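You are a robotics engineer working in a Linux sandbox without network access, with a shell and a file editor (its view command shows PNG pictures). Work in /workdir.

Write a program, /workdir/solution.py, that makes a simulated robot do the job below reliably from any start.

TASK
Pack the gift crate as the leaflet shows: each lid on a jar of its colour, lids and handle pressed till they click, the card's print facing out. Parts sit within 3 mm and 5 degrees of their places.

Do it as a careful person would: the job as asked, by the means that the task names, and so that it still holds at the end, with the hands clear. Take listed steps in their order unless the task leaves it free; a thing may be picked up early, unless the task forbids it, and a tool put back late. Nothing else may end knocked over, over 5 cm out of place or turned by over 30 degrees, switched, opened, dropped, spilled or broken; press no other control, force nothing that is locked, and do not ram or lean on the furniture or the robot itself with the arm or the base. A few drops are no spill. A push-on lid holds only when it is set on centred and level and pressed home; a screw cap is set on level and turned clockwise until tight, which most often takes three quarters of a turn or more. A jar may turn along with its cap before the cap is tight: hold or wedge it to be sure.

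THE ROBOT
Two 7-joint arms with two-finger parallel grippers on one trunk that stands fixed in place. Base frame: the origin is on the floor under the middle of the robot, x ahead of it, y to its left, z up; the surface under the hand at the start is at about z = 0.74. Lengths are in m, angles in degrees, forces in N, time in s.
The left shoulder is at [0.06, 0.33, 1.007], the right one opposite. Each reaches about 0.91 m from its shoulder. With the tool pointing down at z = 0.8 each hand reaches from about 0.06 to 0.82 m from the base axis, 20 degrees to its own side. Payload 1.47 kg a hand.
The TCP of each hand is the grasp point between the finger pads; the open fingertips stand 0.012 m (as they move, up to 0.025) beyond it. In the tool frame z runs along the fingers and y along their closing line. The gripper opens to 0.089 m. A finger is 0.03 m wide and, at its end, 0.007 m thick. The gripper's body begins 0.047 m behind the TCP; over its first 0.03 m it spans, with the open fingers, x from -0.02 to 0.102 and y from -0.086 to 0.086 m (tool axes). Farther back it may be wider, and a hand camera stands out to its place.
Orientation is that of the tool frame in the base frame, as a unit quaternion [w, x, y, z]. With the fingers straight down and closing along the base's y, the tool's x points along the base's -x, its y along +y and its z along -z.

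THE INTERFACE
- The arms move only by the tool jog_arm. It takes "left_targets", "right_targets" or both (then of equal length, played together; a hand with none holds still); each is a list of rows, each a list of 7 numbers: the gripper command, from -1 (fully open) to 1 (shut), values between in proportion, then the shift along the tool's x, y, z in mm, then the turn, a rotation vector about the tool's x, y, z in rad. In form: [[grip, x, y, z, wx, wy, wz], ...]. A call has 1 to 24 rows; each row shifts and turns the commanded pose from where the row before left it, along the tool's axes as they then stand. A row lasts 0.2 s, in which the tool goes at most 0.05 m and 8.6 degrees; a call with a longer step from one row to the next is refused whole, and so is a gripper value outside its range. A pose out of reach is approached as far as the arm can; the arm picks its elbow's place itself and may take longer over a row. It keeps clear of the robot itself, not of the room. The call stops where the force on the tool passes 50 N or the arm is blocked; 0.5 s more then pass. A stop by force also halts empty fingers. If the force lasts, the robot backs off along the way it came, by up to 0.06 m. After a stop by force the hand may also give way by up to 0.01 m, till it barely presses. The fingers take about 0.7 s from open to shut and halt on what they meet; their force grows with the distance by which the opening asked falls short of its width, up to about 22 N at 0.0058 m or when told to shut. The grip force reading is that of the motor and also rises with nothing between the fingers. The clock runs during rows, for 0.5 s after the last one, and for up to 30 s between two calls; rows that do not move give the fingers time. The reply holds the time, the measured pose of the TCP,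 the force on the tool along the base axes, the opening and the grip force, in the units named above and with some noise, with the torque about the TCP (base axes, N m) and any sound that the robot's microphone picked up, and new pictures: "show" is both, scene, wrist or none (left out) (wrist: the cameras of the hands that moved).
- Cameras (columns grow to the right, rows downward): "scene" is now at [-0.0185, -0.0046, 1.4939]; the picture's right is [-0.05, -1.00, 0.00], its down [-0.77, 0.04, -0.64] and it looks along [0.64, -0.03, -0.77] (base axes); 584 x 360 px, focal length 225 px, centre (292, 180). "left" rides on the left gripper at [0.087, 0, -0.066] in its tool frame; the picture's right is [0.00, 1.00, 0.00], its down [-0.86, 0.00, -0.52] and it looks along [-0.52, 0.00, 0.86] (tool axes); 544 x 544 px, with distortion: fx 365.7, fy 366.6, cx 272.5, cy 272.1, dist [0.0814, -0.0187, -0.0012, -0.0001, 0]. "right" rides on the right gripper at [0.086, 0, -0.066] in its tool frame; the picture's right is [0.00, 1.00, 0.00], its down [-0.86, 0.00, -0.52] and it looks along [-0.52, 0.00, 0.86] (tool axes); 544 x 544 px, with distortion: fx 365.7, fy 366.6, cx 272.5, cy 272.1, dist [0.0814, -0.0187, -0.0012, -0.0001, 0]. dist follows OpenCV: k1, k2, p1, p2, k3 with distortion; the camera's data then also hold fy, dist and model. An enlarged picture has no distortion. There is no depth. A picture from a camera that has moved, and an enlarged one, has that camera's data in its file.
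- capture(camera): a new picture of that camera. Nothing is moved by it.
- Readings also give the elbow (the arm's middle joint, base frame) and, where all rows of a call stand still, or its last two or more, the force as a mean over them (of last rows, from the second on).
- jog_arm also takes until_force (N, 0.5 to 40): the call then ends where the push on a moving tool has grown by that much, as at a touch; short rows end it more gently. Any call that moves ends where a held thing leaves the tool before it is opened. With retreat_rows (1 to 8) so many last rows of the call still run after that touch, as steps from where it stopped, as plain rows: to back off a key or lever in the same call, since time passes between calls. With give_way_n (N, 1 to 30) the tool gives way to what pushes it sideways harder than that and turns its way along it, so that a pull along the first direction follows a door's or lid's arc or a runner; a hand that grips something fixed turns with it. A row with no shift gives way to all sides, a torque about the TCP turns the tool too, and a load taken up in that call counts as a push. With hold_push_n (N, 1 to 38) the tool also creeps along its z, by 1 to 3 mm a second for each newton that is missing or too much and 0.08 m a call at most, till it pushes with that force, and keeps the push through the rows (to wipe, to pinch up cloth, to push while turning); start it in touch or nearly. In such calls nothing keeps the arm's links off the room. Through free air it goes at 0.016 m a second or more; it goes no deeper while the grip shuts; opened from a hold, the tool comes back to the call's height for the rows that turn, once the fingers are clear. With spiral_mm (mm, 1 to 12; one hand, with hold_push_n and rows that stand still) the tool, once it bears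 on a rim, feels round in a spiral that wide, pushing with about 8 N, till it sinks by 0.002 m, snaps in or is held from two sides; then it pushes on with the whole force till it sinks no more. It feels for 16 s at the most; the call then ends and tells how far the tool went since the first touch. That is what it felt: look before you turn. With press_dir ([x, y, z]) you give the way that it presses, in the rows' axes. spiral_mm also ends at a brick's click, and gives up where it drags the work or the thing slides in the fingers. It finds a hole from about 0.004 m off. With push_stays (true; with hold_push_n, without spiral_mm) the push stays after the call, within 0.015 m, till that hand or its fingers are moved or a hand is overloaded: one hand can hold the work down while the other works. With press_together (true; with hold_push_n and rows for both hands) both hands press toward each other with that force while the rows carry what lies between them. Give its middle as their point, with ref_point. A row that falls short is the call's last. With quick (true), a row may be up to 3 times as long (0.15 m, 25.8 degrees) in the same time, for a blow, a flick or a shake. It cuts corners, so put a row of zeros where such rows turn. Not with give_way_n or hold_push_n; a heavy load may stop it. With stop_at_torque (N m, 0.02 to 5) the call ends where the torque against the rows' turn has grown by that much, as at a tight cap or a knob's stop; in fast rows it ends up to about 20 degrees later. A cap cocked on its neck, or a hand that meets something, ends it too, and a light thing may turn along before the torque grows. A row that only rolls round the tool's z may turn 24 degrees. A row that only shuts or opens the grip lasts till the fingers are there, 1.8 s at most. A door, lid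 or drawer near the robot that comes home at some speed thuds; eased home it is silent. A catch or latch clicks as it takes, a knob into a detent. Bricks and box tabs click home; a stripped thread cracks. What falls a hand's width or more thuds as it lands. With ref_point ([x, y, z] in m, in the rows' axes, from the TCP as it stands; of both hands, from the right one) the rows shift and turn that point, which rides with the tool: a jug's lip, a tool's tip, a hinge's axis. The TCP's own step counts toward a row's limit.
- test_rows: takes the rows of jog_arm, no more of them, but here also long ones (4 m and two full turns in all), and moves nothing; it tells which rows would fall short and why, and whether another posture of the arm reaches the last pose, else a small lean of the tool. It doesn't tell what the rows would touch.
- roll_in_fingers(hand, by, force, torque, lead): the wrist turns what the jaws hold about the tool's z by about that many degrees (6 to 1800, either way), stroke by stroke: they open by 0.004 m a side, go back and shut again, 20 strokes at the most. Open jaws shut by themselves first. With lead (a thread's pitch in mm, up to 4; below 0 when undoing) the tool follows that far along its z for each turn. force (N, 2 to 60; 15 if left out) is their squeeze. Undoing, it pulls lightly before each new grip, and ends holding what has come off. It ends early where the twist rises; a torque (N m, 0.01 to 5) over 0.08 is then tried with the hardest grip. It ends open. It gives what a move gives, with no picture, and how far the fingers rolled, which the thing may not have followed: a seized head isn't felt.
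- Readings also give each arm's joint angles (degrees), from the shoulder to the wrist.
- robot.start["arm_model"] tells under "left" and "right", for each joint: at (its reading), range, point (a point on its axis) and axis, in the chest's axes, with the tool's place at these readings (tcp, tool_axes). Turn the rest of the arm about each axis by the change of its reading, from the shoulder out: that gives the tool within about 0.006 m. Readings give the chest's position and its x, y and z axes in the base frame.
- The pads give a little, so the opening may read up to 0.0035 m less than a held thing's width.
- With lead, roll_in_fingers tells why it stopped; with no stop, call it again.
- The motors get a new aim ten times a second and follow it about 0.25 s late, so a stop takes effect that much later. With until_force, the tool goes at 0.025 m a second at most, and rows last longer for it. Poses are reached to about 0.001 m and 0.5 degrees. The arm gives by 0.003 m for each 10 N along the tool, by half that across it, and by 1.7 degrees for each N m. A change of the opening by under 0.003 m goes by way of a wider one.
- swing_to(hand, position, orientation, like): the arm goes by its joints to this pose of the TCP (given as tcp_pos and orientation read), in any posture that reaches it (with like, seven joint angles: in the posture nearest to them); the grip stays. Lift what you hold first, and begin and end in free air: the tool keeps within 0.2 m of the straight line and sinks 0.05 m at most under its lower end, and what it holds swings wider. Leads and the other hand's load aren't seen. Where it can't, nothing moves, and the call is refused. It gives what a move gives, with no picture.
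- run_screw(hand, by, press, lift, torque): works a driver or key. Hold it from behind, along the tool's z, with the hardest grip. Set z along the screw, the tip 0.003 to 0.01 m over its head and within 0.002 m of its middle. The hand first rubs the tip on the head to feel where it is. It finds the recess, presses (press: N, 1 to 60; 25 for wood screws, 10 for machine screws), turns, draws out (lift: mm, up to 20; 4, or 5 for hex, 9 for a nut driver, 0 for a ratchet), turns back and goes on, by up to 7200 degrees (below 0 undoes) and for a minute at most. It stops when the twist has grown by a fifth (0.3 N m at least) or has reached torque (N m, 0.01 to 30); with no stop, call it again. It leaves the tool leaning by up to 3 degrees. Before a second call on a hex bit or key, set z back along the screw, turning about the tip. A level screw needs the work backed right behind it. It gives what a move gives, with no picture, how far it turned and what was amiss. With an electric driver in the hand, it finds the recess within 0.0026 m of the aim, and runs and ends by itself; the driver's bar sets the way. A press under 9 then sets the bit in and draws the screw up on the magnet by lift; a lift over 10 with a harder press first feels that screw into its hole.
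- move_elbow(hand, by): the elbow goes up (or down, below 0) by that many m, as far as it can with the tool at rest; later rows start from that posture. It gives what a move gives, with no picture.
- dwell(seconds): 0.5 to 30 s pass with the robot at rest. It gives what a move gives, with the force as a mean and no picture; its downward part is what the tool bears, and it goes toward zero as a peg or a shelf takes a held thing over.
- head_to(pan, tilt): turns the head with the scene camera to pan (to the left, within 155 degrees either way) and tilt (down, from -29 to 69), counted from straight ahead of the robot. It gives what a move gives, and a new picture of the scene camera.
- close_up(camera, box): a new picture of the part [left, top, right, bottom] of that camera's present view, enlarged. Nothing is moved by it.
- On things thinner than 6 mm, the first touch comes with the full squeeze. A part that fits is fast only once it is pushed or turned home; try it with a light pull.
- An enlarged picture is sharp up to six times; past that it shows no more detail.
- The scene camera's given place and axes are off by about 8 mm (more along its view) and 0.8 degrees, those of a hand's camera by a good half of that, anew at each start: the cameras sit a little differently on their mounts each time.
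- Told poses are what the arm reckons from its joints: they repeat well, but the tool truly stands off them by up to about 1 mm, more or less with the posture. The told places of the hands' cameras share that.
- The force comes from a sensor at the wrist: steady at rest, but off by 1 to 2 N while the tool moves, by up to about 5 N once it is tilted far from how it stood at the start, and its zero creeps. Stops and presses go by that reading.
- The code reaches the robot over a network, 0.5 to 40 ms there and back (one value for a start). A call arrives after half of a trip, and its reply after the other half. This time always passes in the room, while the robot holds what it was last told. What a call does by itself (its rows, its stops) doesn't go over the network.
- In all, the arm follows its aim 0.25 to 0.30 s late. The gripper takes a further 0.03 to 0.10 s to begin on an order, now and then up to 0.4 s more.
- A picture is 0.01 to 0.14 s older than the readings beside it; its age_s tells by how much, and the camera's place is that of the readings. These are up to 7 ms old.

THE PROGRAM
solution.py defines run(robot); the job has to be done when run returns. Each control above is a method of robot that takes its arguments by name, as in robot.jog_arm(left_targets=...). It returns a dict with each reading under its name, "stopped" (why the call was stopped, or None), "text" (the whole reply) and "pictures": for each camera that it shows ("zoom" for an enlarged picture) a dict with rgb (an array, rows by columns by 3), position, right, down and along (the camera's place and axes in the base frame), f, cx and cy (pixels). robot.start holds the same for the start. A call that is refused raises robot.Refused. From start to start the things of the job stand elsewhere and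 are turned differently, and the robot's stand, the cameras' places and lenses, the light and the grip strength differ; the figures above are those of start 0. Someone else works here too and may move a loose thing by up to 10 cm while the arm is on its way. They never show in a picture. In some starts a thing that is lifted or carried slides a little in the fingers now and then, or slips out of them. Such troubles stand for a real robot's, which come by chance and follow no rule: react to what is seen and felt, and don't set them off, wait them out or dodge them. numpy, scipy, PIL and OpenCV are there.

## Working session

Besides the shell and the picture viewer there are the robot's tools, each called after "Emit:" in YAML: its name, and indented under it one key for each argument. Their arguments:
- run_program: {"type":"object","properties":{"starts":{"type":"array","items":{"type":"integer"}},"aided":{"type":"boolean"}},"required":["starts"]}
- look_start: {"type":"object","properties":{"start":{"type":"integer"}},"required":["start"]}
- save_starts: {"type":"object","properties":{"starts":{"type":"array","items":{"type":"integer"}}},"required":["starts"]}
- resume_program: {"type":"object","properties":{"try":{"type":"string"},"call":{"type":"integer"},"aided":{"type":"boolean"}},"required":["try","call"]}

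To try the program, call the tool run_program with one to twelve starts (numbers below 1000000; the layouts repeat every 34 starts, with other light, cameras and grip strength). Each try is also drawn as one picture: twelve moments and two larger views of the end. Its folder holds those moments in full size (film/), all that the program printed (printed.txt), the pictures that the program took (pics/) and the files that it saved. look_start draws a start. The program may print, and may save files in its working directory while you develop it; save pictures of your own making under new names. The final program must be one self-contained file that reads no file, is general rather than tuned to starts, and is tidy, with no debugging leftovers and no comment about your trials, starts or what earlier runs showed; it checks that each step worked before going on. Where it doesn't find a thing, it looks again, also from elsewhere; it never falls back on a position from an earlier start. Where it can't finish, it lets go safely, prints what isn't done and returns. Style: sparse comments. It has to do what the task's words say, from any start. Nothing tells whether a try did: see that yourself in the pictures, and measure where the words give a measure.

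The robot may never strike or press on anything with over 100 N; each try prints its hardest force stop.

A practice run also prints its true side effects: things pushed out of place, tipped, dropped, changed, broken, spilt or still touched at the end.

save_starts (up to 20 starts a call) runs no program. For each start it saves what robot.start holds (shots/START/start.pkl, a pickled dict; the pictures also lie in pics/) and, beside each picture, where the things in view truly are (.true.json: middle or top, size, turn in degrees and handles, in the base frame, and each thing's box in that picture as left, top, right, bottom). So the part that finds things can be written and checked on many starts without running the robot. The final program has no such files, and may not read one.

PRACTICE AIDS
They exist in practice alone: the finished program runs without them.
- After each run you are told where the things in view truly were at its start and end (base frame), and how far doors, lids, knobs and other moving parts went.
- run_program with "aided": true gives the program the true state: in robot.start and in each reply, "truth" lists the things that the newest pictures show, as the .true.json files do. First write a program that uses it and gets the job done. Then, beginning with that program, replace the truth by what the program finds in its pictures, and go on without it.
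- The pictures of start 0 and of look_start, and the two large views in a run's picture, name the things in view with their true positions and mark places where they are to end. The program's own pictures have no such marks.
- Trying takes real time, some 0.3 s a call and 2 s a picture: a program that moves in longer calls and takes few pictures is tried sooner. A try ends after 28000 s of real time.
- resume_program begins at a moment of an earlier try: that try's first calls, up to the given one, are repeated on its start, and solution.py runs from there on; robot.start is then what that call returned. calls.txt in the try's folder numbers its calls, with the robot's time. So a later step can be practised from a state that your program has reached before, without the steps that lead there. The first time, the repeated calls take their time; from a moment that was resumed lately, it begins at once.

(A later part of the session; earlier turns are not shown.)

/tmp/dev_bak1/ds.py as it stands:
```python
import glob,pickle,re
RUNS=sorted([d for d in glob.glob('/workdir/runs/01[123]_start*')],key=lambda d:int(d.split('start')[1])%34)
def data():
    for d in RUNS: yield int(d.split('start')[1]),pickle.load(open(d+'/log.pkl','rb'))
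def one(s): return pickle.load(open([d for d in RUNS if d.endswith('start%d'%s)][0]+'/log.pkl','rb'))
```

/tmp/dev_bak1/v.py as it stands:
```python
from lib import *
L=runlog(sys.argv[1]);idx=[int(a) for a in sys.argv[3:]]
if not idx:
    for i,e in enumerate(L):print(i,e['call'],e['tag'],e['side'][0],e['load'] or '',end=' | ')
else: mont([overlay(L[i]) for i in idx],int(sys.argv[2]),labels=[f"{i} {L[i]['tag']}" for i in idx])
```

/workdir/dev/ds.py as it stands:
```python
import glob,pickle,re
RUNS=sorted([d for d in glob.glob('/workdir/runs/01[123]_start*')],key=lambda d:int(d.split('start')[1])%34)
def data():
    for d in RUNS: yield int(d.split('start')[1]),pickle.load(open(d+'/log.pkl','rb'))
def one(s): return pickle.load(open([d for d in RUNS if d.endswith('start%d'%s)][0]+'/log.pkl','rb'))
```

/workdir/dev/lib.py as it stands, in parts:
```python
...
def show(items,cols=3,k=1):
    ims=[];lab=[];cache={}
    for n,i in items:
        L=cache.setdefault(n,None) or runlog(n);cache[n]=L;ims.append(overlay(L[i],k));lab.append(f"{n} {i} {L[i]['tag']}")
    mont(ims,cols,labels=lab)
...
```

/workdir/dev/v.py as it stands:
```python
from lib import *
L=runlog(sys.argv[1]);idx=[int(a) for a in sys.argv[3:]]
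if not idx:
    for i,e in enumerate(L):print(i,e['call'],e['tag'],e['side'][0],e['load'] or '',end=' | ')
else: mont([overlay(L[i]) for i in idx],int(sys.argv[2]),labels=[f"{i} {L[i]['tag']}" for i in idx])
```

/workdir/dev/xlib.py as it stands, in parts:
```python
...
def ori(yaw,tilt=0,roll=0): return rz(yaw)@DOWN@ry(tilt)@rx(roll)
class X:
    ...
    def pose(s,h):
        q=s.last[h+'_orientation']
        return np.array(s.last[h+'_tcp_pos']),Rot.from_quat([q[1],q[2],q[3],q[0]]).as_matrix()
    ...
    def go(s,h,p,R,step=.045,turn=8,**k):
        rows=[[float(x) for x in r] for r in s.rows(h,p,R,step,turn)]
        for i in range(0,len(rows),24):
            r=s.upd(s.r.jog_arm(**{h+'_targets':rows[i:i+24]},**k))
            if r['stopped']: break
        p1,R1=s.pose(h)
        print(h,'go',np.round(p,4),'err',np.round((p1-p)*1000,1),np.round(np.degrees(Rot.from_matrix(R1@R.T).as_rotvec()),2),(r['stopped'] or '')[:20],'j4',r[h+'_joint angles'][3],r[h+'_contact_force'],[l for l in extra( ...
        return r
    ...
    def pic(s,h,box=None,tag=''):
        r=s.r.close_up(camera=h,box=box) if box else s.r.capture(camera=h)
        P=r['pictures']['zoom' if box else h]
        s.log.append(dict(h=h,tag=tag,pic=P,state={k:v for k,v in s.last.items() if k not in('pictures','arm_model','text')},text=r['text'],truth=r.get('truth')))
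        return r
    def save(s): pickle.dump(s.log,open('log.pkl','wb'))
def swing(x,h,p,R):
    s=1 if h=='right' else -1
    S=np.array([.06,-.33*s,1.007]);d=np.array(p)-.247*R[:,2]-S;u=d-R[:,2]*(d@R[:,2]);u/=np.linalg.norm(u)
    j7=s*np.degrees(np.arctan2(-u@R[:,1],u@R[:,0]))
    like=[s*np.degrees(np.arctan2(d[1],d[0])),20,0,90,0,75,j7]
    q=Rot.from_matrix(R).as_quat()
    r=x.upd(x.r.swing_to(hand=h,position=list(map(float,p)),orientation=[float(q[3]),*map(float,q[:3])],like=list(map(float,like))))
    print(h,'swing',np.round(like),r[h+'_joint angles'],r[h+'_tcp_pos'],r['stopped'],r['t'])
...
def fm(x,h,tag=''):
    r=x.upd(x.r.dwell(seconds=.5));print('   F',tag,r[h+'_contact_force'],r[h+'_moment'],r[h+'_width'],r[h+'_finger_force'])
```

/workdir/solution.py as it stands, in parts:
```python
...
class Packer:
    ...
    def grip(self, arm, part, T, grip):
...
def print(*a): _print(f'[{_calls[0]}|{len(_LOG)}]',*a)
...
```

Emit:
run_program:
  starts: [0,1,4,7,11,12]
  aided: true

```text
start 0: the program ran to its end; ended at 759 s after 480 calls; force stops 0; side effects: none; picture: runs/017_start0/film.png
truly, at the start (base frame, m): gift crate middle [0.59, -0.06, 0.764], turned -90.0 degrees; long divider middle [0.728, 0.22, 0.766], turned -90.0 degrees; short divider middle [0.654, 0.22, 0.766], turned 0.0 degrees; short divider middle [0.691, 0.22, 0.766], turned 0.0 degrees; chilli jar middle [0.862, 0.22, 0.782], turned -77.0 degrees; chilli jar middle [0.428, -0.105, 0.782], turned -154.0 degrees; celery jar middle [0.512, 0.3, 0.786], turned -90.0 degrees; celery jar middle [0.73, 0.012, 0.782], turned -93.0 degrees; cheese jar middle [0.411, 0.309, 0.782], turned 124.0 degrees; cheese jar middle [0.41, 0.135, 0.782], turned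 51.0 degrees; gift card middle [0.748, -0.31, 0.774], turned -91.0 degrees; red lid middle [0.388, -0.231, 0.746], turned 69.0 degrees; red lid middle [0.686, -0.286, 0.75], turned 84.0 degrees; green lid middle [0.652, -0.358, 0.75], turned -102.0 degrees; green lid middle [0.708, -0.061, 0.746], turned 94.0 degrees; yellow lid middle [0.425, 0.029, 0.746], turned 11.0 degrees
truly, at the end (base frame, m): gift crate middle [0.589, -0.061, 0.764], turned -90.0 degrees; long divider middle [0.593, -0.061, 0.767], turned -90.0 degrees; short divider middle [0.593, -0.093, 0.767], turned 90.0 degrees; short divider middle [0.593, -0.028, 0.767], turned -90.0 degrees; chilli jar middle [0.862, 0.22, 0.782], turned -77.0 degrees; chilli jar middle [0.625, 0.003, 0.789], turned -169.0 degrees; celery jar middle [0.625, -0.06, 0.789], turned -101.0 degrees; celery jar middle [0.562, -0.061, 0.789], turned -108.0 degrees; cheese jar middle [0.561, -0.124, 0.789], turned 124.0 degrees; cheese jar middle [0.626, -0.125, 0.789], turned 13.0 degrees; gift card middle [0.748, -0.31, 0.774], turned -91.0 degrees; red lid middle [0.388, -0.231, 0.746], turned 69.0 degrees; red lid middle [0.686, -0.286, 0.75], turned 84.0 degrees; green lid middle [0.652, -0.358, 0.75], turned -102.0 degrees; green lid middle [0.708, -0.061, 0.746], turned 94.0 degrees; yellow lid middle [0.425, 0.029, 0.746], turned 11.0 degrees
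[98|20]   TRUE slide long divider [ 0.5 -0.4  6.1] 4
[107|20] long divider (0, 0) first 11.3 then 5.3 
[114|20] long divider pressed -0.9
[127|21]     jog_arm t=212.1 stopped in row 3 (left hand): the held thing left the tool; the commanded pose is now the measured one 
[127|21] Trying again: the short divider slipped out of the fingers.
[190|30] short divider pressed -0.8
[221|32] short divider pressed -0.7
[242|34]   TRUE slide yellow jar [-0.7 -0.3  3.9] 2
[280|37]   TRUE slide green jar [-1.5 -0.8 13.8] 2
[280|37] weak load 0.76
[283|38]   TRUE slide green jar [ 0.8 -0.6  0.9] 6
[295|39] green jar off [4.1 2.3]
[411|50] weak red jar 0.0 0.0
[411|50] Trying again: the red jar is not where it was.
[435|54] weak red jar 0.0 0.0
[435|54] Trying again: the red jar is not where it was.
[479|63] Trying again: no jar is in sight and in reach.
[479|63] run(spy)
         ~~~~^^^^^
  File "solution.py", line 1534, in run
    Packer(robot).work()
    ~~~~~~~~~~~~~~~~~~^^
  File "solution.py", line 1523, in work
    self.pack(places)
    ~~~~~~~~~^^^^^^^^
  File "solution.py", line 1487, in pack
    place, part, pick = self.choose(places)
                        ~~~~~~~~~~~^^^^^^^^
  File "solution.py", line 1479, in choose
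    raise Trouble(f"no {places[0].shape.name} is in sight and in reach")
<run_path>.Trouble: no jar is in sight and in reach

[480|63] FINAL 16 worst 336.7 7 out
[480|63] calls 480 cpu 83

start 1: the program ran to its end; ended at 231 s after 137 calls; force stops 0; side effects: gc cross0 is still touched; picture: runs/017_start1/film.png
truly, at the start (base frame, m): gift crate middle [0.646, -0.176, 0.764], turned -91.0 degrees; long divider middle [0.788, 0.134, 0.766], turned -89.0 degrees; short divider middle [0.714, 0.132, 0.766], turned 1.0 degrees; short divider middle [0.751, 0.133, 0.766], turned 1.0 degrees; chilli jar middle [0.457, -0.03, 0.782], turned -58.0 degrees; chilli jar middle [0.47, -0.11, 0.782], turned -92.0 degrees; celery jar middle [0.435, 0.133, 0.782], turned -132.0 degrees; celery jar middle [0.77, -0.184, 0.782], turned 78.0 degrees; cheese jar middle [0.462, 0.245, 0.782], turned 151.0 degrees; cheese jar middle [0.61, 0.186, 0.786], turned 90.0 degrees; gift card middle [0.782, -0.404, 0.774], turned -90.0 degrees; red lid middle [0.396, -0.357, 0.746], turned 74.0 degrees; red lid middle [0.774, -0.284, 0.746], turned 127.0 degrees; green lid middle [0.601, -0.599, 0.746], turned -71.0 degrees; green lid middle [0.837, -0.452, 0.746], turned 32.0 degrees; yellow lid middle [0.461, -0.243, 0.746], turned -17.0 degrees
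truly, at the end (base frame, m): gift crate middle [0.646, -0.176, 0.764], turned -91.0 degrees; long divider middle [0.65, -0.176, 0.767], turned -91.0 degrees; short divider middle [0.354, 0.584, 0.986], turned 40.0 degrees; short divider middle [0.751, 0.133, 0.766], turned 1.0 degrees; chilli jar middle [0.457, -0.03, 0.782], turned -58.0 degrees; chilli jar middle [0.47, -0.11, 0.782], turned -92.0 degrees; celery jar middle [0.435, 0.133, 0.782], turned -132.0 degrees; celery jar middle [0.77, -0.184, 0.782], turned 78.0 degrees; cheese jar middle [0.462, 0.245, 0.782], turned 151.0 degrees; cheese jar middle [0.611, 0.186, 0.786], turned 90.0 degrees; gift card middle [0.782, -0.404, 0.774], turned -90.0 degrees; red lid middle [0.396, -0.357, 0.746], turned 74.0 degrees; red lid middle [0.774, -0.284, 0.746], turned 127.0 degrees; green lid middle [0.601, -0.599, 0.746], turned -71.0 degrees; green lid middle [0.837, -0.452, 0.746], turned 32.0 degrees; yellow lid middle [0.461, -0.243, 0.746], turned -17.0 degrees
[83|12] long divider pressed -4.1
[105|14] Trying again: the short divider cannot be brought to its place.
[115|15]   TRUE slide short divider [-1.   0.2  3.7] 4
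[120|16] Trying again: the short divider cannot be handed over.
[131|17]   TRUE slide short divider [-1.7  0.8  5.2] 6
[136|18] Trying again: the short divider cannot be handed over.
[136|18] ile "solution.py", line 1579, in run
    try: _run(spy)
         ~~~~^^^^^
  File "solution.py", line 1534, in run
    Packer(robot).work()
    ~~~~~~~~~~~~~~~~~~^^
  File "solution.py", line 1523, in work
    self.pack(places)
    ~~~~~~~~~^^^^^^^^
  File "solution.py", line 1495, in pack
    arm = self.hand_over(arm, self.goal(place))
  File "solution.py", line 1386, in hand_over
    raise Trouble(f"the {part} cannot be handed over")
<run_path>.Trouble: the short divider cannot be handed over

[137|18] FINAL 16 worst 815.9 14 out
[137|18] calls 137 cpu 34

start 4: the program ran to its end; ended at 674 s after 444 calls; force stops 0; side effects: none; picture: runs/017_start4/film.png
truly, at the start (base frame, m): gift crate middle [0.572, 0.054, 0.764], turned -88.0 degrees; long divider middle [0.74, 0.322, 0.766], turned -91.0 degrees; short divider middle [0.666, 0.324, 0.766], turned -1.0 degrees; short divider middle [0.703, 0.323, 0.766], turned -1.0 degrees; chilli jar middle [0.603, 0.366, 0.786], turned -31.0 degrees; chilli jar middle [0.447, -0.058, 0.782], turned -91.0 degrees; celery jar middle [0.409, 0.338, 0.782], turned 128.0 degrees; celery jar middle [0.613, 0.237, 0.786], turned -84.0 degrees; cheese jar middle [0.52, 0.286, 0.786], turned 21.0 degrees; cheese jar middle [0.417, 0.102, 0.782], turned 38.0 degrees; gift card middle [0.732, -0.204, 0.774], turned -90.0 degrees; red lid middle [0.651, -0.416, 0.746], turned 118.0 degrees; red lid middle [0.889, -0.218, 0.746], turned 59.0 degrees; green lid middle [0.712, 0.138, 0.746], turned -58.0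 degrees; green lid middle [0.716, 0.002, 0.746], turned -144.0 degrees; yellow lid middle [0.391, -0.139, 0.746], turned -148.0 degrees
truly, at the end (base frame, m): gift crate middle [0.573, 0.054, 0.764], turned -88.0 degrees; long divider middle [0.577, 0.054, 0.767], turned -87.0 degrees; short divider middle [0.578, 0.022, 0.767], turned 92.0 degrees; short divider middle [0.575, 0.086, 0.767], turned -88.0 degrees; chilli jar middle [0.543, 0.116, 0.789], turned -66.0 degrees; chilli jar middle [0.607, 0.119, 0.789], turned -95.0 degrees; celery jar middle [0.546, 0.052, 0.789], turned 115.0 degrees; celery jar middle [0.61, 0.055, 0.789], turned -149.0 degrees; cheese jar middle [0.612, -0.009, 0.789], turned -7.0 degrees; cheese jar middle [0.548, -0.012, 0.789], turned 57.0 degrees; gift card middle [0.732, -0.204, 0.774], turned -90.0 degrees; red lid middle [0.651, -0.416, 0.746], turned 118.0 degrees; red lid middle [0.889, -0.218, 0.746], turned 59.0 degrees; green lid middle [0.61, 0.055, 0.829], turned -70.0 degrees; green lid middle [0.716, 0.002, 0.746], turned -144.0 degrees; yellow lid middle [0.612, -0.009, 0.829], turned -123.0 degrees
[79|12] long divider pressed -0.2
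[111|14] short divider pressed -0.3
[147|16] short divider pressed -0.2
[413|41] weak yellow lid 0.34 1.0
[413|41] Trying again: the yellow lid is not where it was.
[428|43] weak yellow lid 0.44 1.0
[428|43] Trying again: the yellow lid is not where it was.
[443|45] weak yellow lid 0.43 1.0
[443|45] Trying again: the yellow lid is not where it was.
[443|45] , line 1534, in run
    Packer(robot).work()
    ~~~~~~~~~~~~~~~~~~^^
  File "solution.py", line 1523, in work
    self.pack(places)
    ~~~~~~~~~^^^^^^^^
  File "solution.py", line 1489, in pack
    pick = self.fetch(part, self.goal(place), pick)
  File "solution.py", line 1317, in fetch
    self.confirm(part, view)
    ~~~~~~~~~~~~^^^^^^^^^^^^
  File "solution.py", line 1271, in confirm
    raise Trouble(f"the {part} is not where it was")
<run_path>.Trouble: the yellow lid is not where it was

[444|45] FINAL 16 worst 543.4 ['gift card [263. 217.  -6.] tilt 0', 'red lid [536.  26. -83.] tilt 0', 'red lid [347. 271. -83.] tilt 0', 'green lid [ 57. 105. -83.] tilt 0']
[444|45] calls 444 cpu 57

start 7: the program ran to its end; ended at 1008 s after 678 calls; force stops 0; side effects: none; picture: runs/017_start7/film.png
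truly, at the start (base frame, m): gift crate middle [0.624, -0.057, 0.764], turned -142.0 degrees; long divider middle [0.728, 0.22, 0.766], turned -90.0 degrees; short divider middle [0.654, 0.22, 0.766], turned 0.0 degrees; short divider middle [0.691, 0.22, 0.766], turned 0.0 degrees; chilli jar middle [0.606, 0.13, 0.786], turned -69.0 degrees; chilli jar middle [0.4, 0.163, 0.782], turned 115.0 degrees; celery jar middle [0.512, 0.3, 0.786], turned -90.0 degrees; celery jar middle [0.393, 0.063, 0.782], turned 41.0 degrees; cheese jar middle [0.297, 0.23, 0.782], turned -141.0 degrees; cheese jar middle [0.405, -0.076, 0.782], turned 131.0 degrees; gift card middle [0.732, -0.304, 0.774], turned -90.0 degrees; red lid middle [0.335, -0.337, 0.746], turned -97.0 degrees; red lid middle [0.857, -0.335, 0.746], turned 45.0 degrees; green lid middle [0.524, -0.26, 0.75], turned -165.0 degrees; green lid middle [0.627, -0.526, 0.746], turned -32.0 degrees; yellow lid middle [0.378, -0.23, 0.746], turned 167.0 degrees
truly, at the end (base frame, m): gift crate middle [0.623, -0.06, 0.764], turned -142.0 degrees; long divider middle [0.625, -0.063, 0.767], turned -142.0 degrees; short divider middle [0.651, -0.044, 0.767], turned 38.0 degrees; short divider middle [0.6, -0.083, 0.767], turned 38.0 degrees; chilli jar middle [0.656, 0.0, 0.789], turned -21.0 degrees; chilli jar middle [0.695, -0.049, 0.789], turned 18.0 degrees; celery jar middle [0.606, -0.038, 0.789], turned -29.0 degrees; celery jar middle [0.646, -0.089, 0.789], turned 12.0 degrees; cheese jar middle [0.596, -0.128, 0.789], turned 175.0 degrees; cheese jar middle [0.556, -0.078, 0.789], turned 147.0 degrees; gift card middle [0.582, -0.007, 0.78], turned -142.0 degrees; red lid middle [0.695, -0.049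, 0.829], turned -89.0 degrees; red lid middle [0.656, 0.0, 0.829], turned 115.0 degrees; green lid middle [0.606, -0.038, 0.829], turned -150.0 degrees; green lid middle [0.646, -0.089, 0.829], turned 13.0 degrees; yellow lid middle [0.596, -0.128, 0.829], turned 177.0 degrees
[85|12] long divider pressed 0.1
[125|14] short divider pressed 0.1
[146|16]   TRUE slide short divider [ 2.5 -0.1 -0.5] 0
[152|16] short divider (0, 0) miss 37.8
[166|17] short divider (1.5, 0) first -0.7 then -0.8 
[173|17] short divider pressed 0.0
[300|27]     jog_arm t=459.5 stopped in row 6 (right hand): the held thing left the tool; the commanded pose is now the measured one 
[301|27] Trying again: the red jar slipped out of the fingers.
[418|38] weak red lid 0.61 1.0
[512|45]   TRUE slide yellow lid [-0.2 -0.5 -7.4] 1
[528|47] weak red lid 0.56 1.0
[555|48] red lid (0, 0) first 2.3 then 2.3 snap
[640|57] handle (0, 0) first 0.3 then -0.7 snap
[678|59] FINAL 16 worst 1.9 []
[678|59] calls 678 cpu 57

start 11: the program ran to its end; ended at 1341 s after 921 calls; force stops 0; side effects: gc handle is still touched; picture: runs/017_start11/film.png
truly, at the start (base frame, m): gift crate middle [0.59, -0.06, 0.764], turned -90.0 degrees; long divider middle [0.728, 0.22, 0.766], turned -90.0 degrees; short divider middle [0.654, 0.22, 0.766], turned 0.0 degrees; short divider middle [0.691, 0.22, 0.766], turned 0.0 degrees; chilli jar middle [0.605, 0.136, 0.786], turned 26.0 degrees; chilli jar middle [0.793, 0.286, 0.782], turned 39.0 degrees; celery jar middle [0.355, 0.198, 0.782], turned -130.0 degrees; celery jar middle [0.367, 0.082, 0.782], turned -160.0 degrees; cheese jar middle [0.589, 0.314, 0.786], turned 157.0 degrees; cheese jar middle [0.543, 0.225, 0.786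], turned 22.0 degrees; gift card middle [0.732, -0.304, 0.774], turned -90.0 degrees; red lid middle [0.514, -0.346, 0.75], turned -90.0 degrees; red lid middle [0.456, 0.001, 0.746], turned 114.0 degrees; green lid middle [0.396, -0.428, 0.746], turned -83.0 degrees; green lid middle [0.664, -0.315, 0.75], turned 6.0 degrees; yellow lid middle [0.714, -0.102, 0.746], turned -172.0 degrees
truly, at the end (base frame, m): gift crate middle [0.587, -0.058, 0.764], turned -89.0 degrees; long divider middle [0.592, -0.058, 0.767], turned -89.0 degrees; short divider middle [0.592, -0.09, 0.767], turned 91.0 degrees; short divider middle [0.592, -0.026, 0.767], turned -89.0 degrees; chilli jar middle [0.624, 0.007, 0.789], turned -19.0 degrees; chilli jar middle [0.559, 0.006, 0.789], turned 2.0 degrees; celery jar middle [0.624, -0.057, 0.789], turned -166.0 degrees; celery jar middle [0.561, -0.057, 0.789], turned 133.0 degrees; cheese jar middle [0.625, -0.121, 0.789], turned 91.0 degrees; cheese jar middle [0.562, -0.123, 0.789], turned 61.0 degrees; gift card middle [0.732, -0.304, 0.774], turned -90.0 degrees; red lid middle [0.559, 0.006, 0.829], turned -59.0 degrees; red lid middle [0.624, 0.007, 0.829], turned 108.0 degrees; green lid middle [0.561, -0.057, 0.829], turned -60.0 degrees; green lid middle [0.624, -0.057, 0.829], turned 30.0 degrees; yellow lid middle [0.625, -0.121, 0.829], turned -156.0 degrees
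[89|12] long divider pressed 0.0
[127|14] short divider pressed -0.2
[163|16] short divider pressed 0.1
[439|40] green lid off [-1.5  1. ]
[465|42] weak yellow lid 0.59 1.0
[494|44] weak crate 0.68
[617|55] handle (0, 0) miss 31.7
[628|56] handle (1.5, 0) miss 32.4
[639|57] handle (-1.5, 0) miss 31.2
[648|58] handle (0, 1.5) miss 30.9
[660|59] handle (0, -1.5) miss 29.2
[671|60] handle (3, 0) miss 33.6
[680|61] handle (-3, 0) miss 29.7
[689|62] handle (5, 0) miss 32.0
[701|63] handle (-5, 0) miss 29.7
[702|63] Trying again: the handle would not go home.
[722|65] handle (0, 0) first 2.1 then 0.8 
[722|65] handle (0, 0) miss 0.8
[734|66] handle (1.5, 0) miss 24.9
[742|67] handle (-1.5, 0) miss 30.0
[751|68] handle (0, 1.5) miss 28.5
[765|69] handle (0, -1.5) first 2.2 then 0.4 
[765|69] handle (0, -1.5) miss 0.4
[776|70] handle (3, 0) miss 29.4
[788|71] handle (-3, 0) miss 29.2
[797|72] handle (5, 0) miss 33.2
[807|73] handle (-5, 0) miss 29.7
[808|73] Trying again: the handle would not go home.
[831|75] handle (0, 0) first 1.9 then 0.7 
[831|75] handle (0, 0) miss 0.7
[840|76] handle (1.5, 0) miss 23.9
[852|77] handle (-1.5, 0) miss 28.2
[864|78] handle (0, 1.5) miss 28.2
[877|79] handle (0, -1.5) first 1.3 then 0.2 
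[877|79] handle (0, -1.5) miss 0.2
[889|80] handle (3, 0) miss 25.8
[900|81] handle (-3, 0) miss 30.6
[908|82] handle (5, 0) miss 32.4
[919|83] handle (-5, 0) miss 29.6
[920|83] Trying again: the handle would not go home.
[920|83] call last):
  File "solution.py", line 1579, in run
    try: _run(spy)
         ~~~~^^^^^
  File "solution.py", line 1534, in run
    Packer(robot).work()
    ~~~~~~~~~~~~~~~~~~^^
  File "solution.py", line 1523, in work
    self.pack(places)
    ~~~~~~~~~^^^^^^^^
  File "solution.py", line 1496, in pack
    self.seat(arm, place)
    ~~~~~~~~~^^^^^^^^^^^^
  File "solution.py", line 1433, in seat
    raise Trouble(f"the {place} would not go home")
<run_path>.Trouble: the handle would not go home

[921|83] FINAL 16 worst 324.2 5 out
[921|83] calls 921 cpu 64

start 12: the program ran to its end; ended at 730 s after 440 calls; force stops 0; side effects: gc handle is still touched; picture: runs/017_start12/film.png
truly, at the start (base frame, m): gift crate middle [0.67, -0.114, 0.764], turned 165.0 degrees; long divider middle [0.785, 0.191, 0.766], turned -89.0 degrees; short divider middle [0.711, 0.19, 0.766], turned 1.0 degrees; short divider middle [0.748, 0.191, 0.766], turned 1.0 degrees; chilli jar middle [0.398, 0.078, 0.782], turned -74.0 degrees; chilli jar middle [0.447, -0.112, 0.782], turned 85.0 degrees; celery jar middle [0.568, 0.266, 0.786], turned -89.0 degrees; celery jar middle [0.621, 0.113, 0.786], turned 64.0 degrees; cheese jar middle [0.433, 0.286, 0.782], turned -104.0 degrees; cheese jar middle [0.647, 0.212, 0.786], turned 25.0 degrees; gift card middle [0.782, -0.354, 0.774], turned -90.0 degrees; red lid middle [0.573, -0.404, 0.75], turned -128.0 degrees; red lid middle [0.724, -0.312, 0.75], turned -90.0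 degrees; green lid middle [0.644, -0.312, 0.75], turned -90.0 degrees; green lid middle [0.683, -0.548, 0.746], turned 158.0 degrees; yellow lid middle [0.416, -0.025, 0.746], turned -95.0 degrees
truly, at the end (base frame, m): gift crate middle [0.671, -0.113, 0.764], turned 165.0 degrees; long divider middle [0.671, -0.117, 0.767], turned -15.0 degrees; short divider middle [0.64, -0.108, 0.767], turned 164.0 degrees; short divider middle [0.701, -0.125, 0.767], turned -15.0 degrees; chilli jar middle [0.741, -0.103, 0.789], turned -127.0 degrees; chilli jar middle [0.724, -0.164, 0.789], turned 55.0 degrees; celery jar middle [0.679, -0.085, 0.789], turned -97.0 degrees; celery jar middle [0.663, -0.148, 0.789], turned 41.0 degrees; cheese jar middle [0.618, -0.068, 0.789], turned -157.0 degrees; cheese jar middle [0.6, -0.13, 0.789], turned 24.0 degrees; gift card middle [0.782, -0.354, 0.774], turned -90.0 degrees; red lid middle [0.573, -0.404, 0.75], turned -128.0 degrees; red lid middle [0.724, -0.312, 0.75], turned -90.0 degrees; green lid middle [0.644, -0.312, 0.75], turned -90.0 degrees; yellow lid middle [0.416, -0.025, 0.746], turned -95.0 degrees; yellow lid middle [0.441, -0.385, 0.746], turned 10.0 degrees
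[79|12] long divider pressed -0.1
[115|15] weak crate 0.69
[132|15] short divider pressed 1.0
[172|17] short divider pressed 0.1
[356|33] Trying again: the fingers did not close on the yellow jar.
[403|38] Trying again: the fingers met something over the red lid.
[421|40] Trying again: the fingers met something over the red lid.
[439|42] Trying again: the fingers met something over the red lid.
[439|42] ~~~~~~~~~~~~~~~^^
  File "solution.py", line 1523, in work
    self.pack(places)
    ~~~~~~~~~^^^^^^^^
  File "solution.py", line 1489, in pack
    pick = self.fetch(part, self.goal(place), pick)
  File "solution.py", line 1322, in fetch
    self.grip(arm, part, pick.pose, pick.grip)
    ~~~~~~~~~^^^^^^^^^^^^^^^^^^^^^^^^^^^^^^^^^
  File "solution.py", line 1335, in grip
    raise Trouble(f"the fingers met something over the {part}")
<run_path>.Trouble: the fingers met something over the red lid

[440|42] FINAL 16 worst 320.2 6 out
[440|42] calls 440 cpu 71
```

```bash
cd /workdir/dev
python v.py 017_start0 | cut -c1-700; echo; python - <<'E'
from lib import *
show([('017_start0',8),('017_start0',13),('017_start0',49),('017_start4',40),('017_start12',37),('017_start12',32)])
E
```

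```text
0 7 look_at r  | 1 10 look_at r  | 2 13 look_at r  | 3 16 look_at r  | 4 22 look_at l  | 5 25 look_at l  | 6 28 look_at l  | 7 31 look_at l  | 8 41 look_at l  | 9 47 look_at r  | 10 50 look_at r  | 11 53 look_at r  | 12 56 look_at r  | 13 62 look_at l  | 14 65 look_at l  | 15 71 look_at r  | 16 77 look_at l  | 17 80 look_at l  | 18 84 fetch l  | 19 98 line_up l ('long divider', '') | 20 119 fetch l  | 21 138 look_at l  | 22 144 look_at r  | 23 147 look_at r  | 24 150 look_at r  | 25 153 look_at r  | 26 159 look_at l  | 27 162 look_at l  | 28 166 fetch l  | 29 177 line_up l ('short divider', '') | 30 195 fetch l  | 31 207 line_up l ('short divider', '') | 32 229 fetch r  | 33 242 line_up r ('
```

View /workdir/pics/m.png

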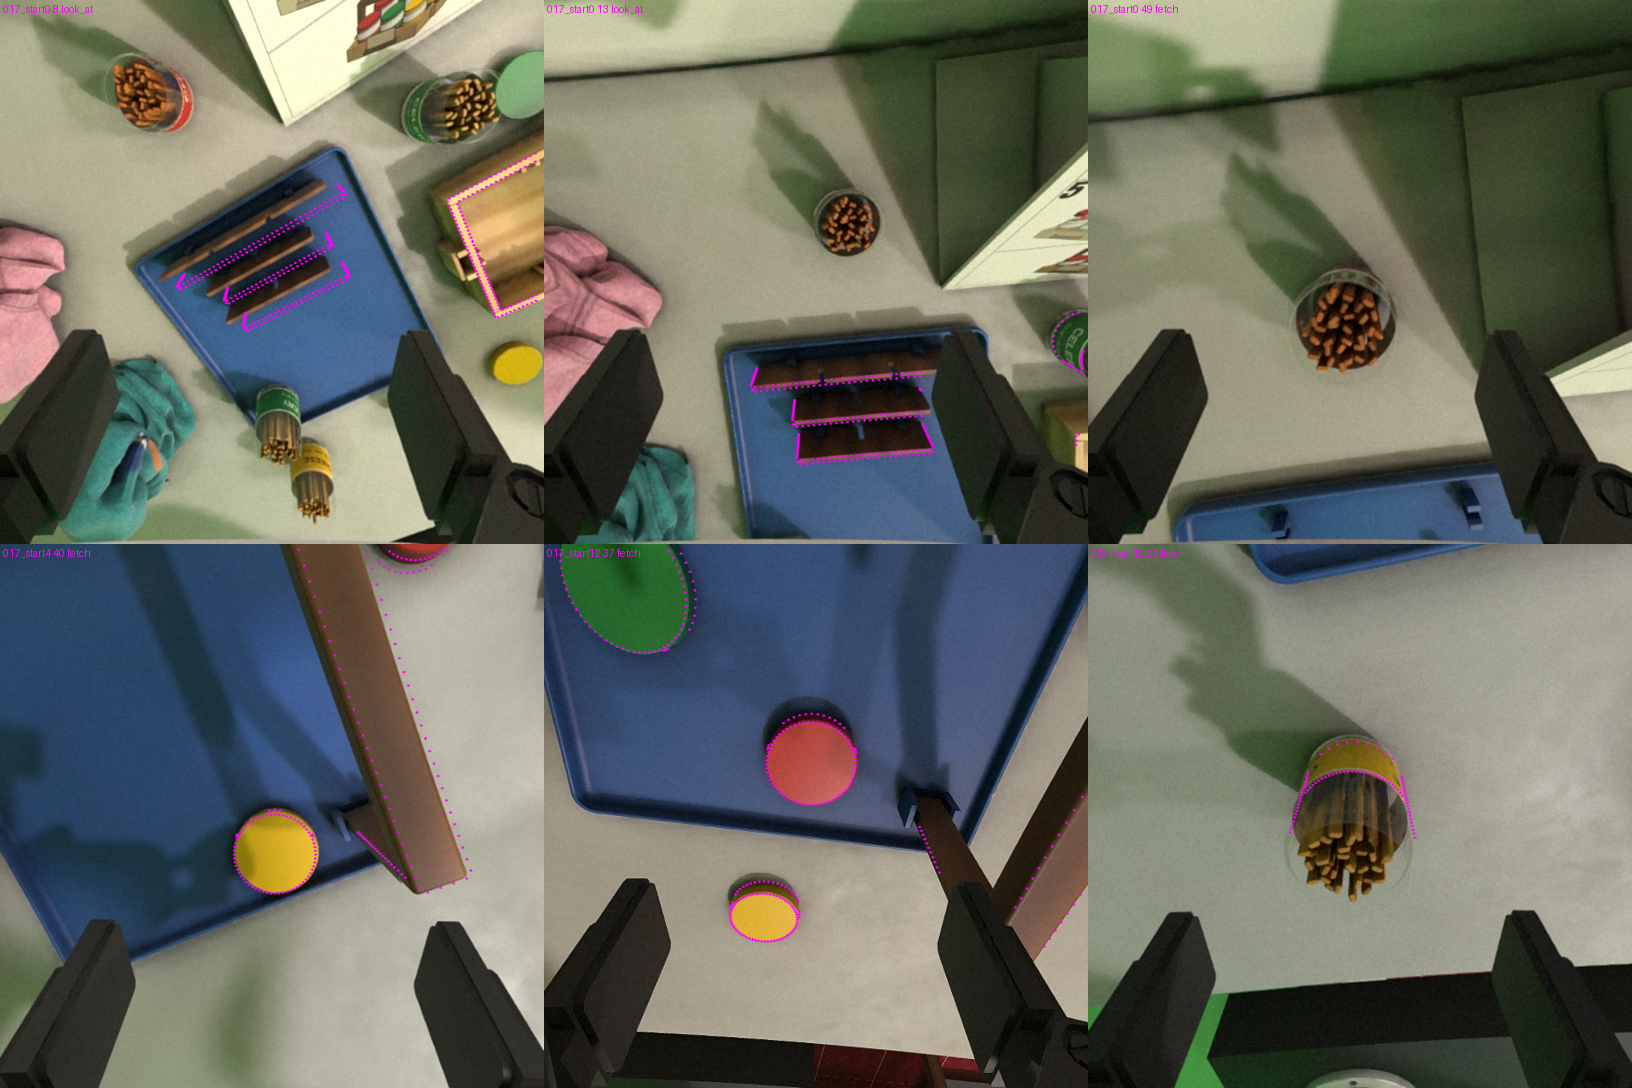

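```bash
cd /workdir/dev; python v.py 017_start11 | tail -c 1000 | cut -c1-300; echo; python - <<'E'
from lib import *
show([('017_start11',9),('017_start11',53),('017_start11',54),('017_start11',59),('017_start11',64),('017_start11',65)])
E
```

```text
96 fetch r  | 54 610 line_up r ('handle', '') | 55 621 line_up r ('handle', '') | 56 632 line_up r ('handle', '') | 57 643 line_up r ('handle', '') | 58 652 line_up r ('handle', '') | 59 664 line_up r ('handle', '') | 60 675 line_up r ('handle', '') | 61 684 line_up r ('handle', '') | 62 693 line_up
```

View /workdir/pics/m.png

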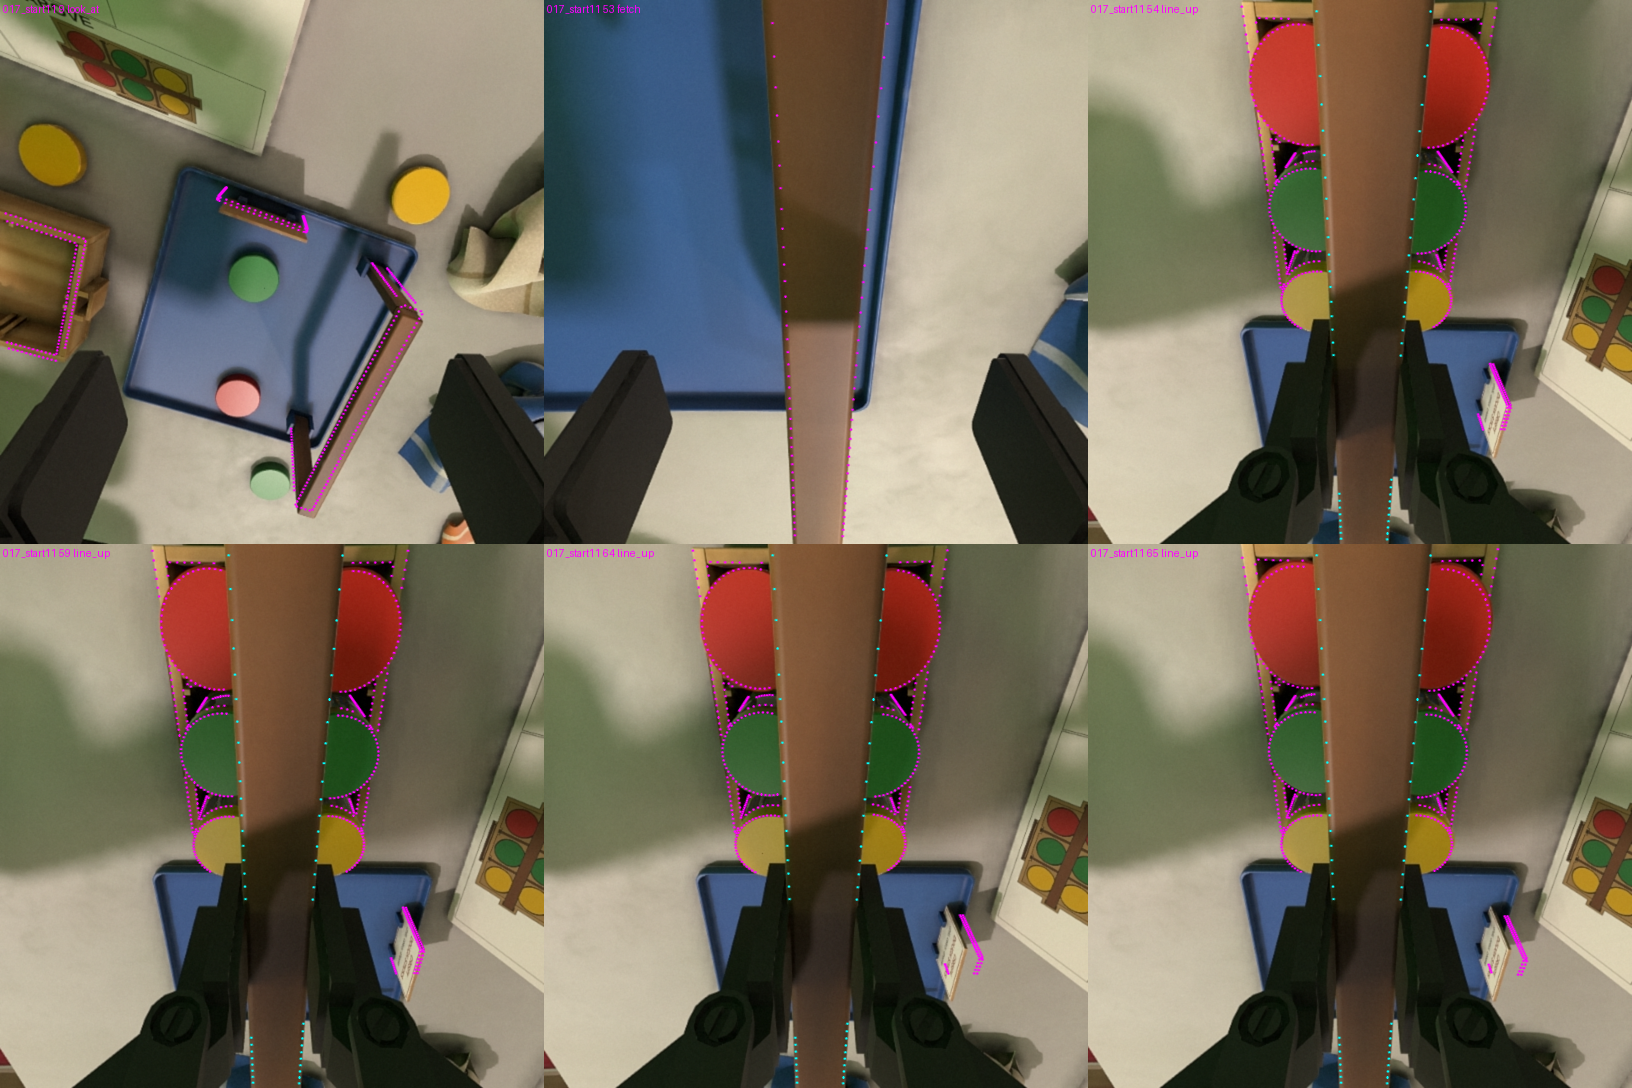

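```bash
cd /workdir/dev; cat xlib.py; sed -n 712,724p ../runs/017_start11/calls.txt
```

```text
import numpy as np, pickle, time
from scipy.spatial.transform import Rotation as Rot
DOWN=np.diag([-1.,1,-1])
def rz(d): return Rot.from_euler('z',d,degrees=True).as_matrix()
def ry(d): return Rot.from_euler('y',d,degrees=True).as_matrix()
def rx(d): return Rot.from_euler('x',d,degrees=True).as_matrix()
def ori(yaw,tilt=0,roll=0): return rz(yaw)@DOWN@ry(tilt)@rx(roll)
class X:
    def __init__(s,robot):
        s.r=robot; s.last=dict(robot.start); s.grip={'left':-1,'right':-1}; s.log=[]
    def upd(s,r):
        s.last.update({k:v for k,v in r.items() if k!='pictures'}); return r
    def pose(s,h):
        q=s.last[h+'_orientation']
        return np.array(s.last[h+'_tcp_pos']),Rot.from_quat([q[1],q[2],q[3],q[0]]).as_matrix()
    def rows(s,h,p,R,step=.045,turn=8):
        p0,R0=s.pose(h); p=np.array(p,float)
        w=Rot.from_matrix(R0.T@R).as_rotvec()
        n=int(max(1,np.ceil(np.linalg.norm(p-p0)/step),np.ceil(np.degrees(np.linalg.norm(w))/turn)))
        return [[s.grip[h],*((R0@Rot.from_rotvec(w*i/n).as_matrix()).T@(p-p0)/n*1000),*(w/n)] for i in range(n)]
    def go(s,h,p,R,step=.045,turn=8,**k):
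        rows=[[float(x) for x in r] for r in s.rows(h,p,R,step,turn)]
        for i in range(0,len(rows),24):
            r=s.upd(s.r.jog_arm(**{h+'_targets':rows[i:i+24]},**k))
            if r['stopped']: break
        p1,R1=s.pose(h)
        print(h,'go',np.round(p,4),'err',np.round((p1-p)*1000,1),np.round(np.degrees(Rot.from_matrix(R1@R.T).as_rotvec()),2),(r['stopped'] or '')[:20],'j4',r[h+'_joint angles'][3],r[h+'_contact_force'],[l for l in extra(r)[0] if 'allow' not in l and not l.startswith('stopped')])
        return r
    def g(s,h,v,n=1):
        s.grip[h]=v
        r=s.upd(s.r.jog_arm(**{h+'_targets':[[v,0,0,0,0,0,0]]*n}))
        print(h,'grip',v,r[h+'_width'],r[h+'_finger_force'],r[h+'_contact_force'],'t',r['t']); return r
    def pic(s,h,box=None,tag=''):
        r=s.r.close_up(camera=h,box=box) if box else s.r.capture(camera=h)
        P=r['pictures']['zoom' if box else h]
        s.log.append(dict(h=h,tag=tag,pic=P,state={k:v for k,v in s.last.items() if k not in('pictures','arm_model','text')},text=r['text'],truth=r.get('truth')))
        return r
    def save(s): pickle.dump(s.log,open('log.pkl','wb'))
def swing(x,h,p,R):
    s=1 if h=='right' else -1
    S=np.array([.06,-.33*s,1.007]);d=np.array(p)-.247*R[:,2]-S;u=d-R[:,2]*(d@R[:,2]);u/=np.linalg.norm(u)
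    j7=s*np.degrees(np.arctan2(-u@R[:,1],u@R[:,0]))
    like=[s*np.degrees(np.arctan2(d[1],d[0])),20,0,90,0,75,j7]
    q=Rot.from_matrix(R).as_quat()
    r=x.upd(x.r.swing_to(hand=h,position=list(map(float,p)),orientation=[float(q[3]),*map(float,q[:3])],like=list(map(float,like))))
    print(h,'swing',np.round(like),r[h+'_joint angles'],r[h+'_tcp_pos'],r['stopped'],r['t'])
def extra(r):
    return [l for l in r['text'].split('\n') if not l.startswith(('left_','right_','chest','head','t:'))],[k for k in r if not k.startswith(('left_','right_','chest','head'))]
def reach(h,p,R):
    S=np.array([.06,.33 if h=='left' else -.33,1.007]);d=np.array(p)-.247*R[:,2]-S;a=d@R[:,2]
    return round(float(np.hypot(a,np.sqrt(d@d-a*a)-.0757)),4)
def fm(x,h,tag=''):
    r=x.upd(x.r.dwell(seconds=.5));print('   F',tag,r[h+'_contact_force'],r[h+'_moment'],r[h+'_width'],r[h+'_finger_force'])
712 1034.4 s capture
713 1040.4 s jog_arm
714 1041.4 s dwell
715 1041.4 s capture
716 1042.4 s jog_arm
717 1046.0 s jog_arm
718 1046.8 s jog_arm
719 1050.1 s jog_arm
720 1053.3 s jog_arm
721 1055.0 s jog_arm
722 1057.7 s jog_arm
723 1059.2 s jog_arm
724 1060.4 s jog_arm
```

```bash
cd /workdir/dev; cat > e8.py <<'E'
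def run(robot):
    x=X(robot);h='right';x.grip[h]=1
    print([k for k in robot.start if not k.startswith(('left_','right_'))])
    p,R=x.pose(h);print(p);fm(x,h,'start')
    swing(x,'left',(.33,.02,.93),ori(150,0)) if 0 else None
    x.go('left',(.34,.3,1.03),ori(130))
    x.go('left',(.33,.08,.93),ori(90+45,0))
    x.pic('left')
    x.go('left',(.33,-.0,.90),ori(180,0))
    x.pic('left');x.pic('scene',[250,100,350,200])
    for d in range(1,12):
        r=x.go(h,p-[0,0,d*.001],R);fm(x,h,d)
        if r.get('heard'): break
    x.pic('left');x.save()
E
cat xlib.py e8.py > ../solution.py
```

```text
(no output)
```

Emit:
resume_program:
  try: "017_start11"
  call: 722
  aided: true

```text
start 11: the program ran to its end; ended at 1066 s after 10 calls; force stops 0; side effects: gc handle is still touched; picture: runs/018_start11/film.png
truly, at the start (base frame, m): gift crate middle [0.59, -0.06, 0.764], turned -90.0 degrees; long divider middle [0.728, 0.22, 0.766], turned -90.0 degrees; short divider middle [0.654, 0.22, 0.766], turned 0.0 degrees; short divider middle [0.691, 0.22, 0.766], turned 0.0 degrees; chilli jar middle [0.605, 0.136, 0.786], turned 26.0 degrees; chilli jar middle [0.793, 0.286, 0.782], turned 39.0 degrees; celery jar middle [0.355, 0.198, 0.782], turned -130.0 degrees; celery jar middle [0.367, 0.082, 0.782], turned -160.0 degrees; cheese jar middle [0.589, 0.314, 0.786], turned 157.0 degrees; cheese jar middle [0.543, 0.225, 0.786], turned 22.0 degrees; gift card middle [0.732, -0.304, 0.774], turned -90.0 degrees; red lid middle [0.514, -0.346, 0.75], turned -90.0 degrees; red lid middle [0.456, 0.001, 0.746], turned 114.0 degrees; green lid middle [0.396, -0.428, 0.746], turned -83.0 degrees; green lid middle [0.664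, -0.315, 0.75], turned 6.0 degrees; yellow lid middle [0.714, -0.102, 0.746], turned -172.0 degrees
truly, at the end (base frame, m): gift crate middle [0.592, -0.058, 0.764], turned -90.0 degrees; long divider middle [0.596, -0.059, 0.767], turned -90.0 degrees; short divider middle [0.596, -0.091, 0.767], turned 90.0 degrees; chilli jar middle [0.628, 0.005, 0.789], turned -19.0 degrees; celery jar middle [0.628, -0.058, 0.789], turned -167.0 degrees; celery jar middle [0.565, -0.058, 0.789], turned 133.0 degrees; cheese jar middle [0.629, -0.122, 0.789], turned 90.0 degrees; cheese jar middle [0.565, -0.124, 0.789], turned 61.0 degrees; gift card middle [0.732, -0.304, 0.774], turned -90.0 degrees; red lid middle [0.564, 0.006, 0.829], turned -59.0 degrees; red lid middle [0.628, 0.005, 0.829], turned 108.0 degrees; green lid middle [0.565, -0.058, 0.829], turned -60.0 degrees; green lid middle [0.628, -0.058, 0.829], turned 29.0 degrees; yellow lid middle [0.629, -0.122, 0.829], turned -156.0 degrees; yellow lid middle [0.565, -0.124, 0.829], turned -109.0 degrees; crate handle middle [0.596, -0.058, 0.816], turned 90.0 degrees
['stopped', 'text', 't', "right joints allow a turn about the tool's z of", 'chest position', 'chest axes', 'head pan, tilt', 'stopped in row 9 (right hand)', 'truth', 'pictures', 'arm_model']
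[ 0.5969 -0.0604  0.8821]
   F start [0.4, -1.8, 1.8] [0.06, -0.13, 0.0] 0.018 27.8
left go [0.34 0.3  1.03] err [-0.6 -0.3 -0.8] [-0.05 -0.1   0.2 ]  j4 140.2 [-0.2, 0.1, 0.2] []
left go [0.33 0.08 0.93] err [-1.1 -0.1  0.3] [-0.11  0.04 -0.39]  j4 139.0 [-0.7, -0.1, 0.2] []
left go [ 0.33 -0.    0.9 ] err [ 0.8  0.7 -0.5] [0.46 0.34 0.46]  j4 128.9 [-0.1, 0.6, 0.2] []
right go [ 0.5969 -0.0604  0.8811] err [-0.5 -1.2 -0.5] [0.4  0.41 0.  ]  j4 91.2 [-2.1, -1.8, 2.6] ['heard: snap']
   F 1 [-2.2, -1.8, 2.6] [0.14, -0.13, 0.02] 0.018 27.3
```

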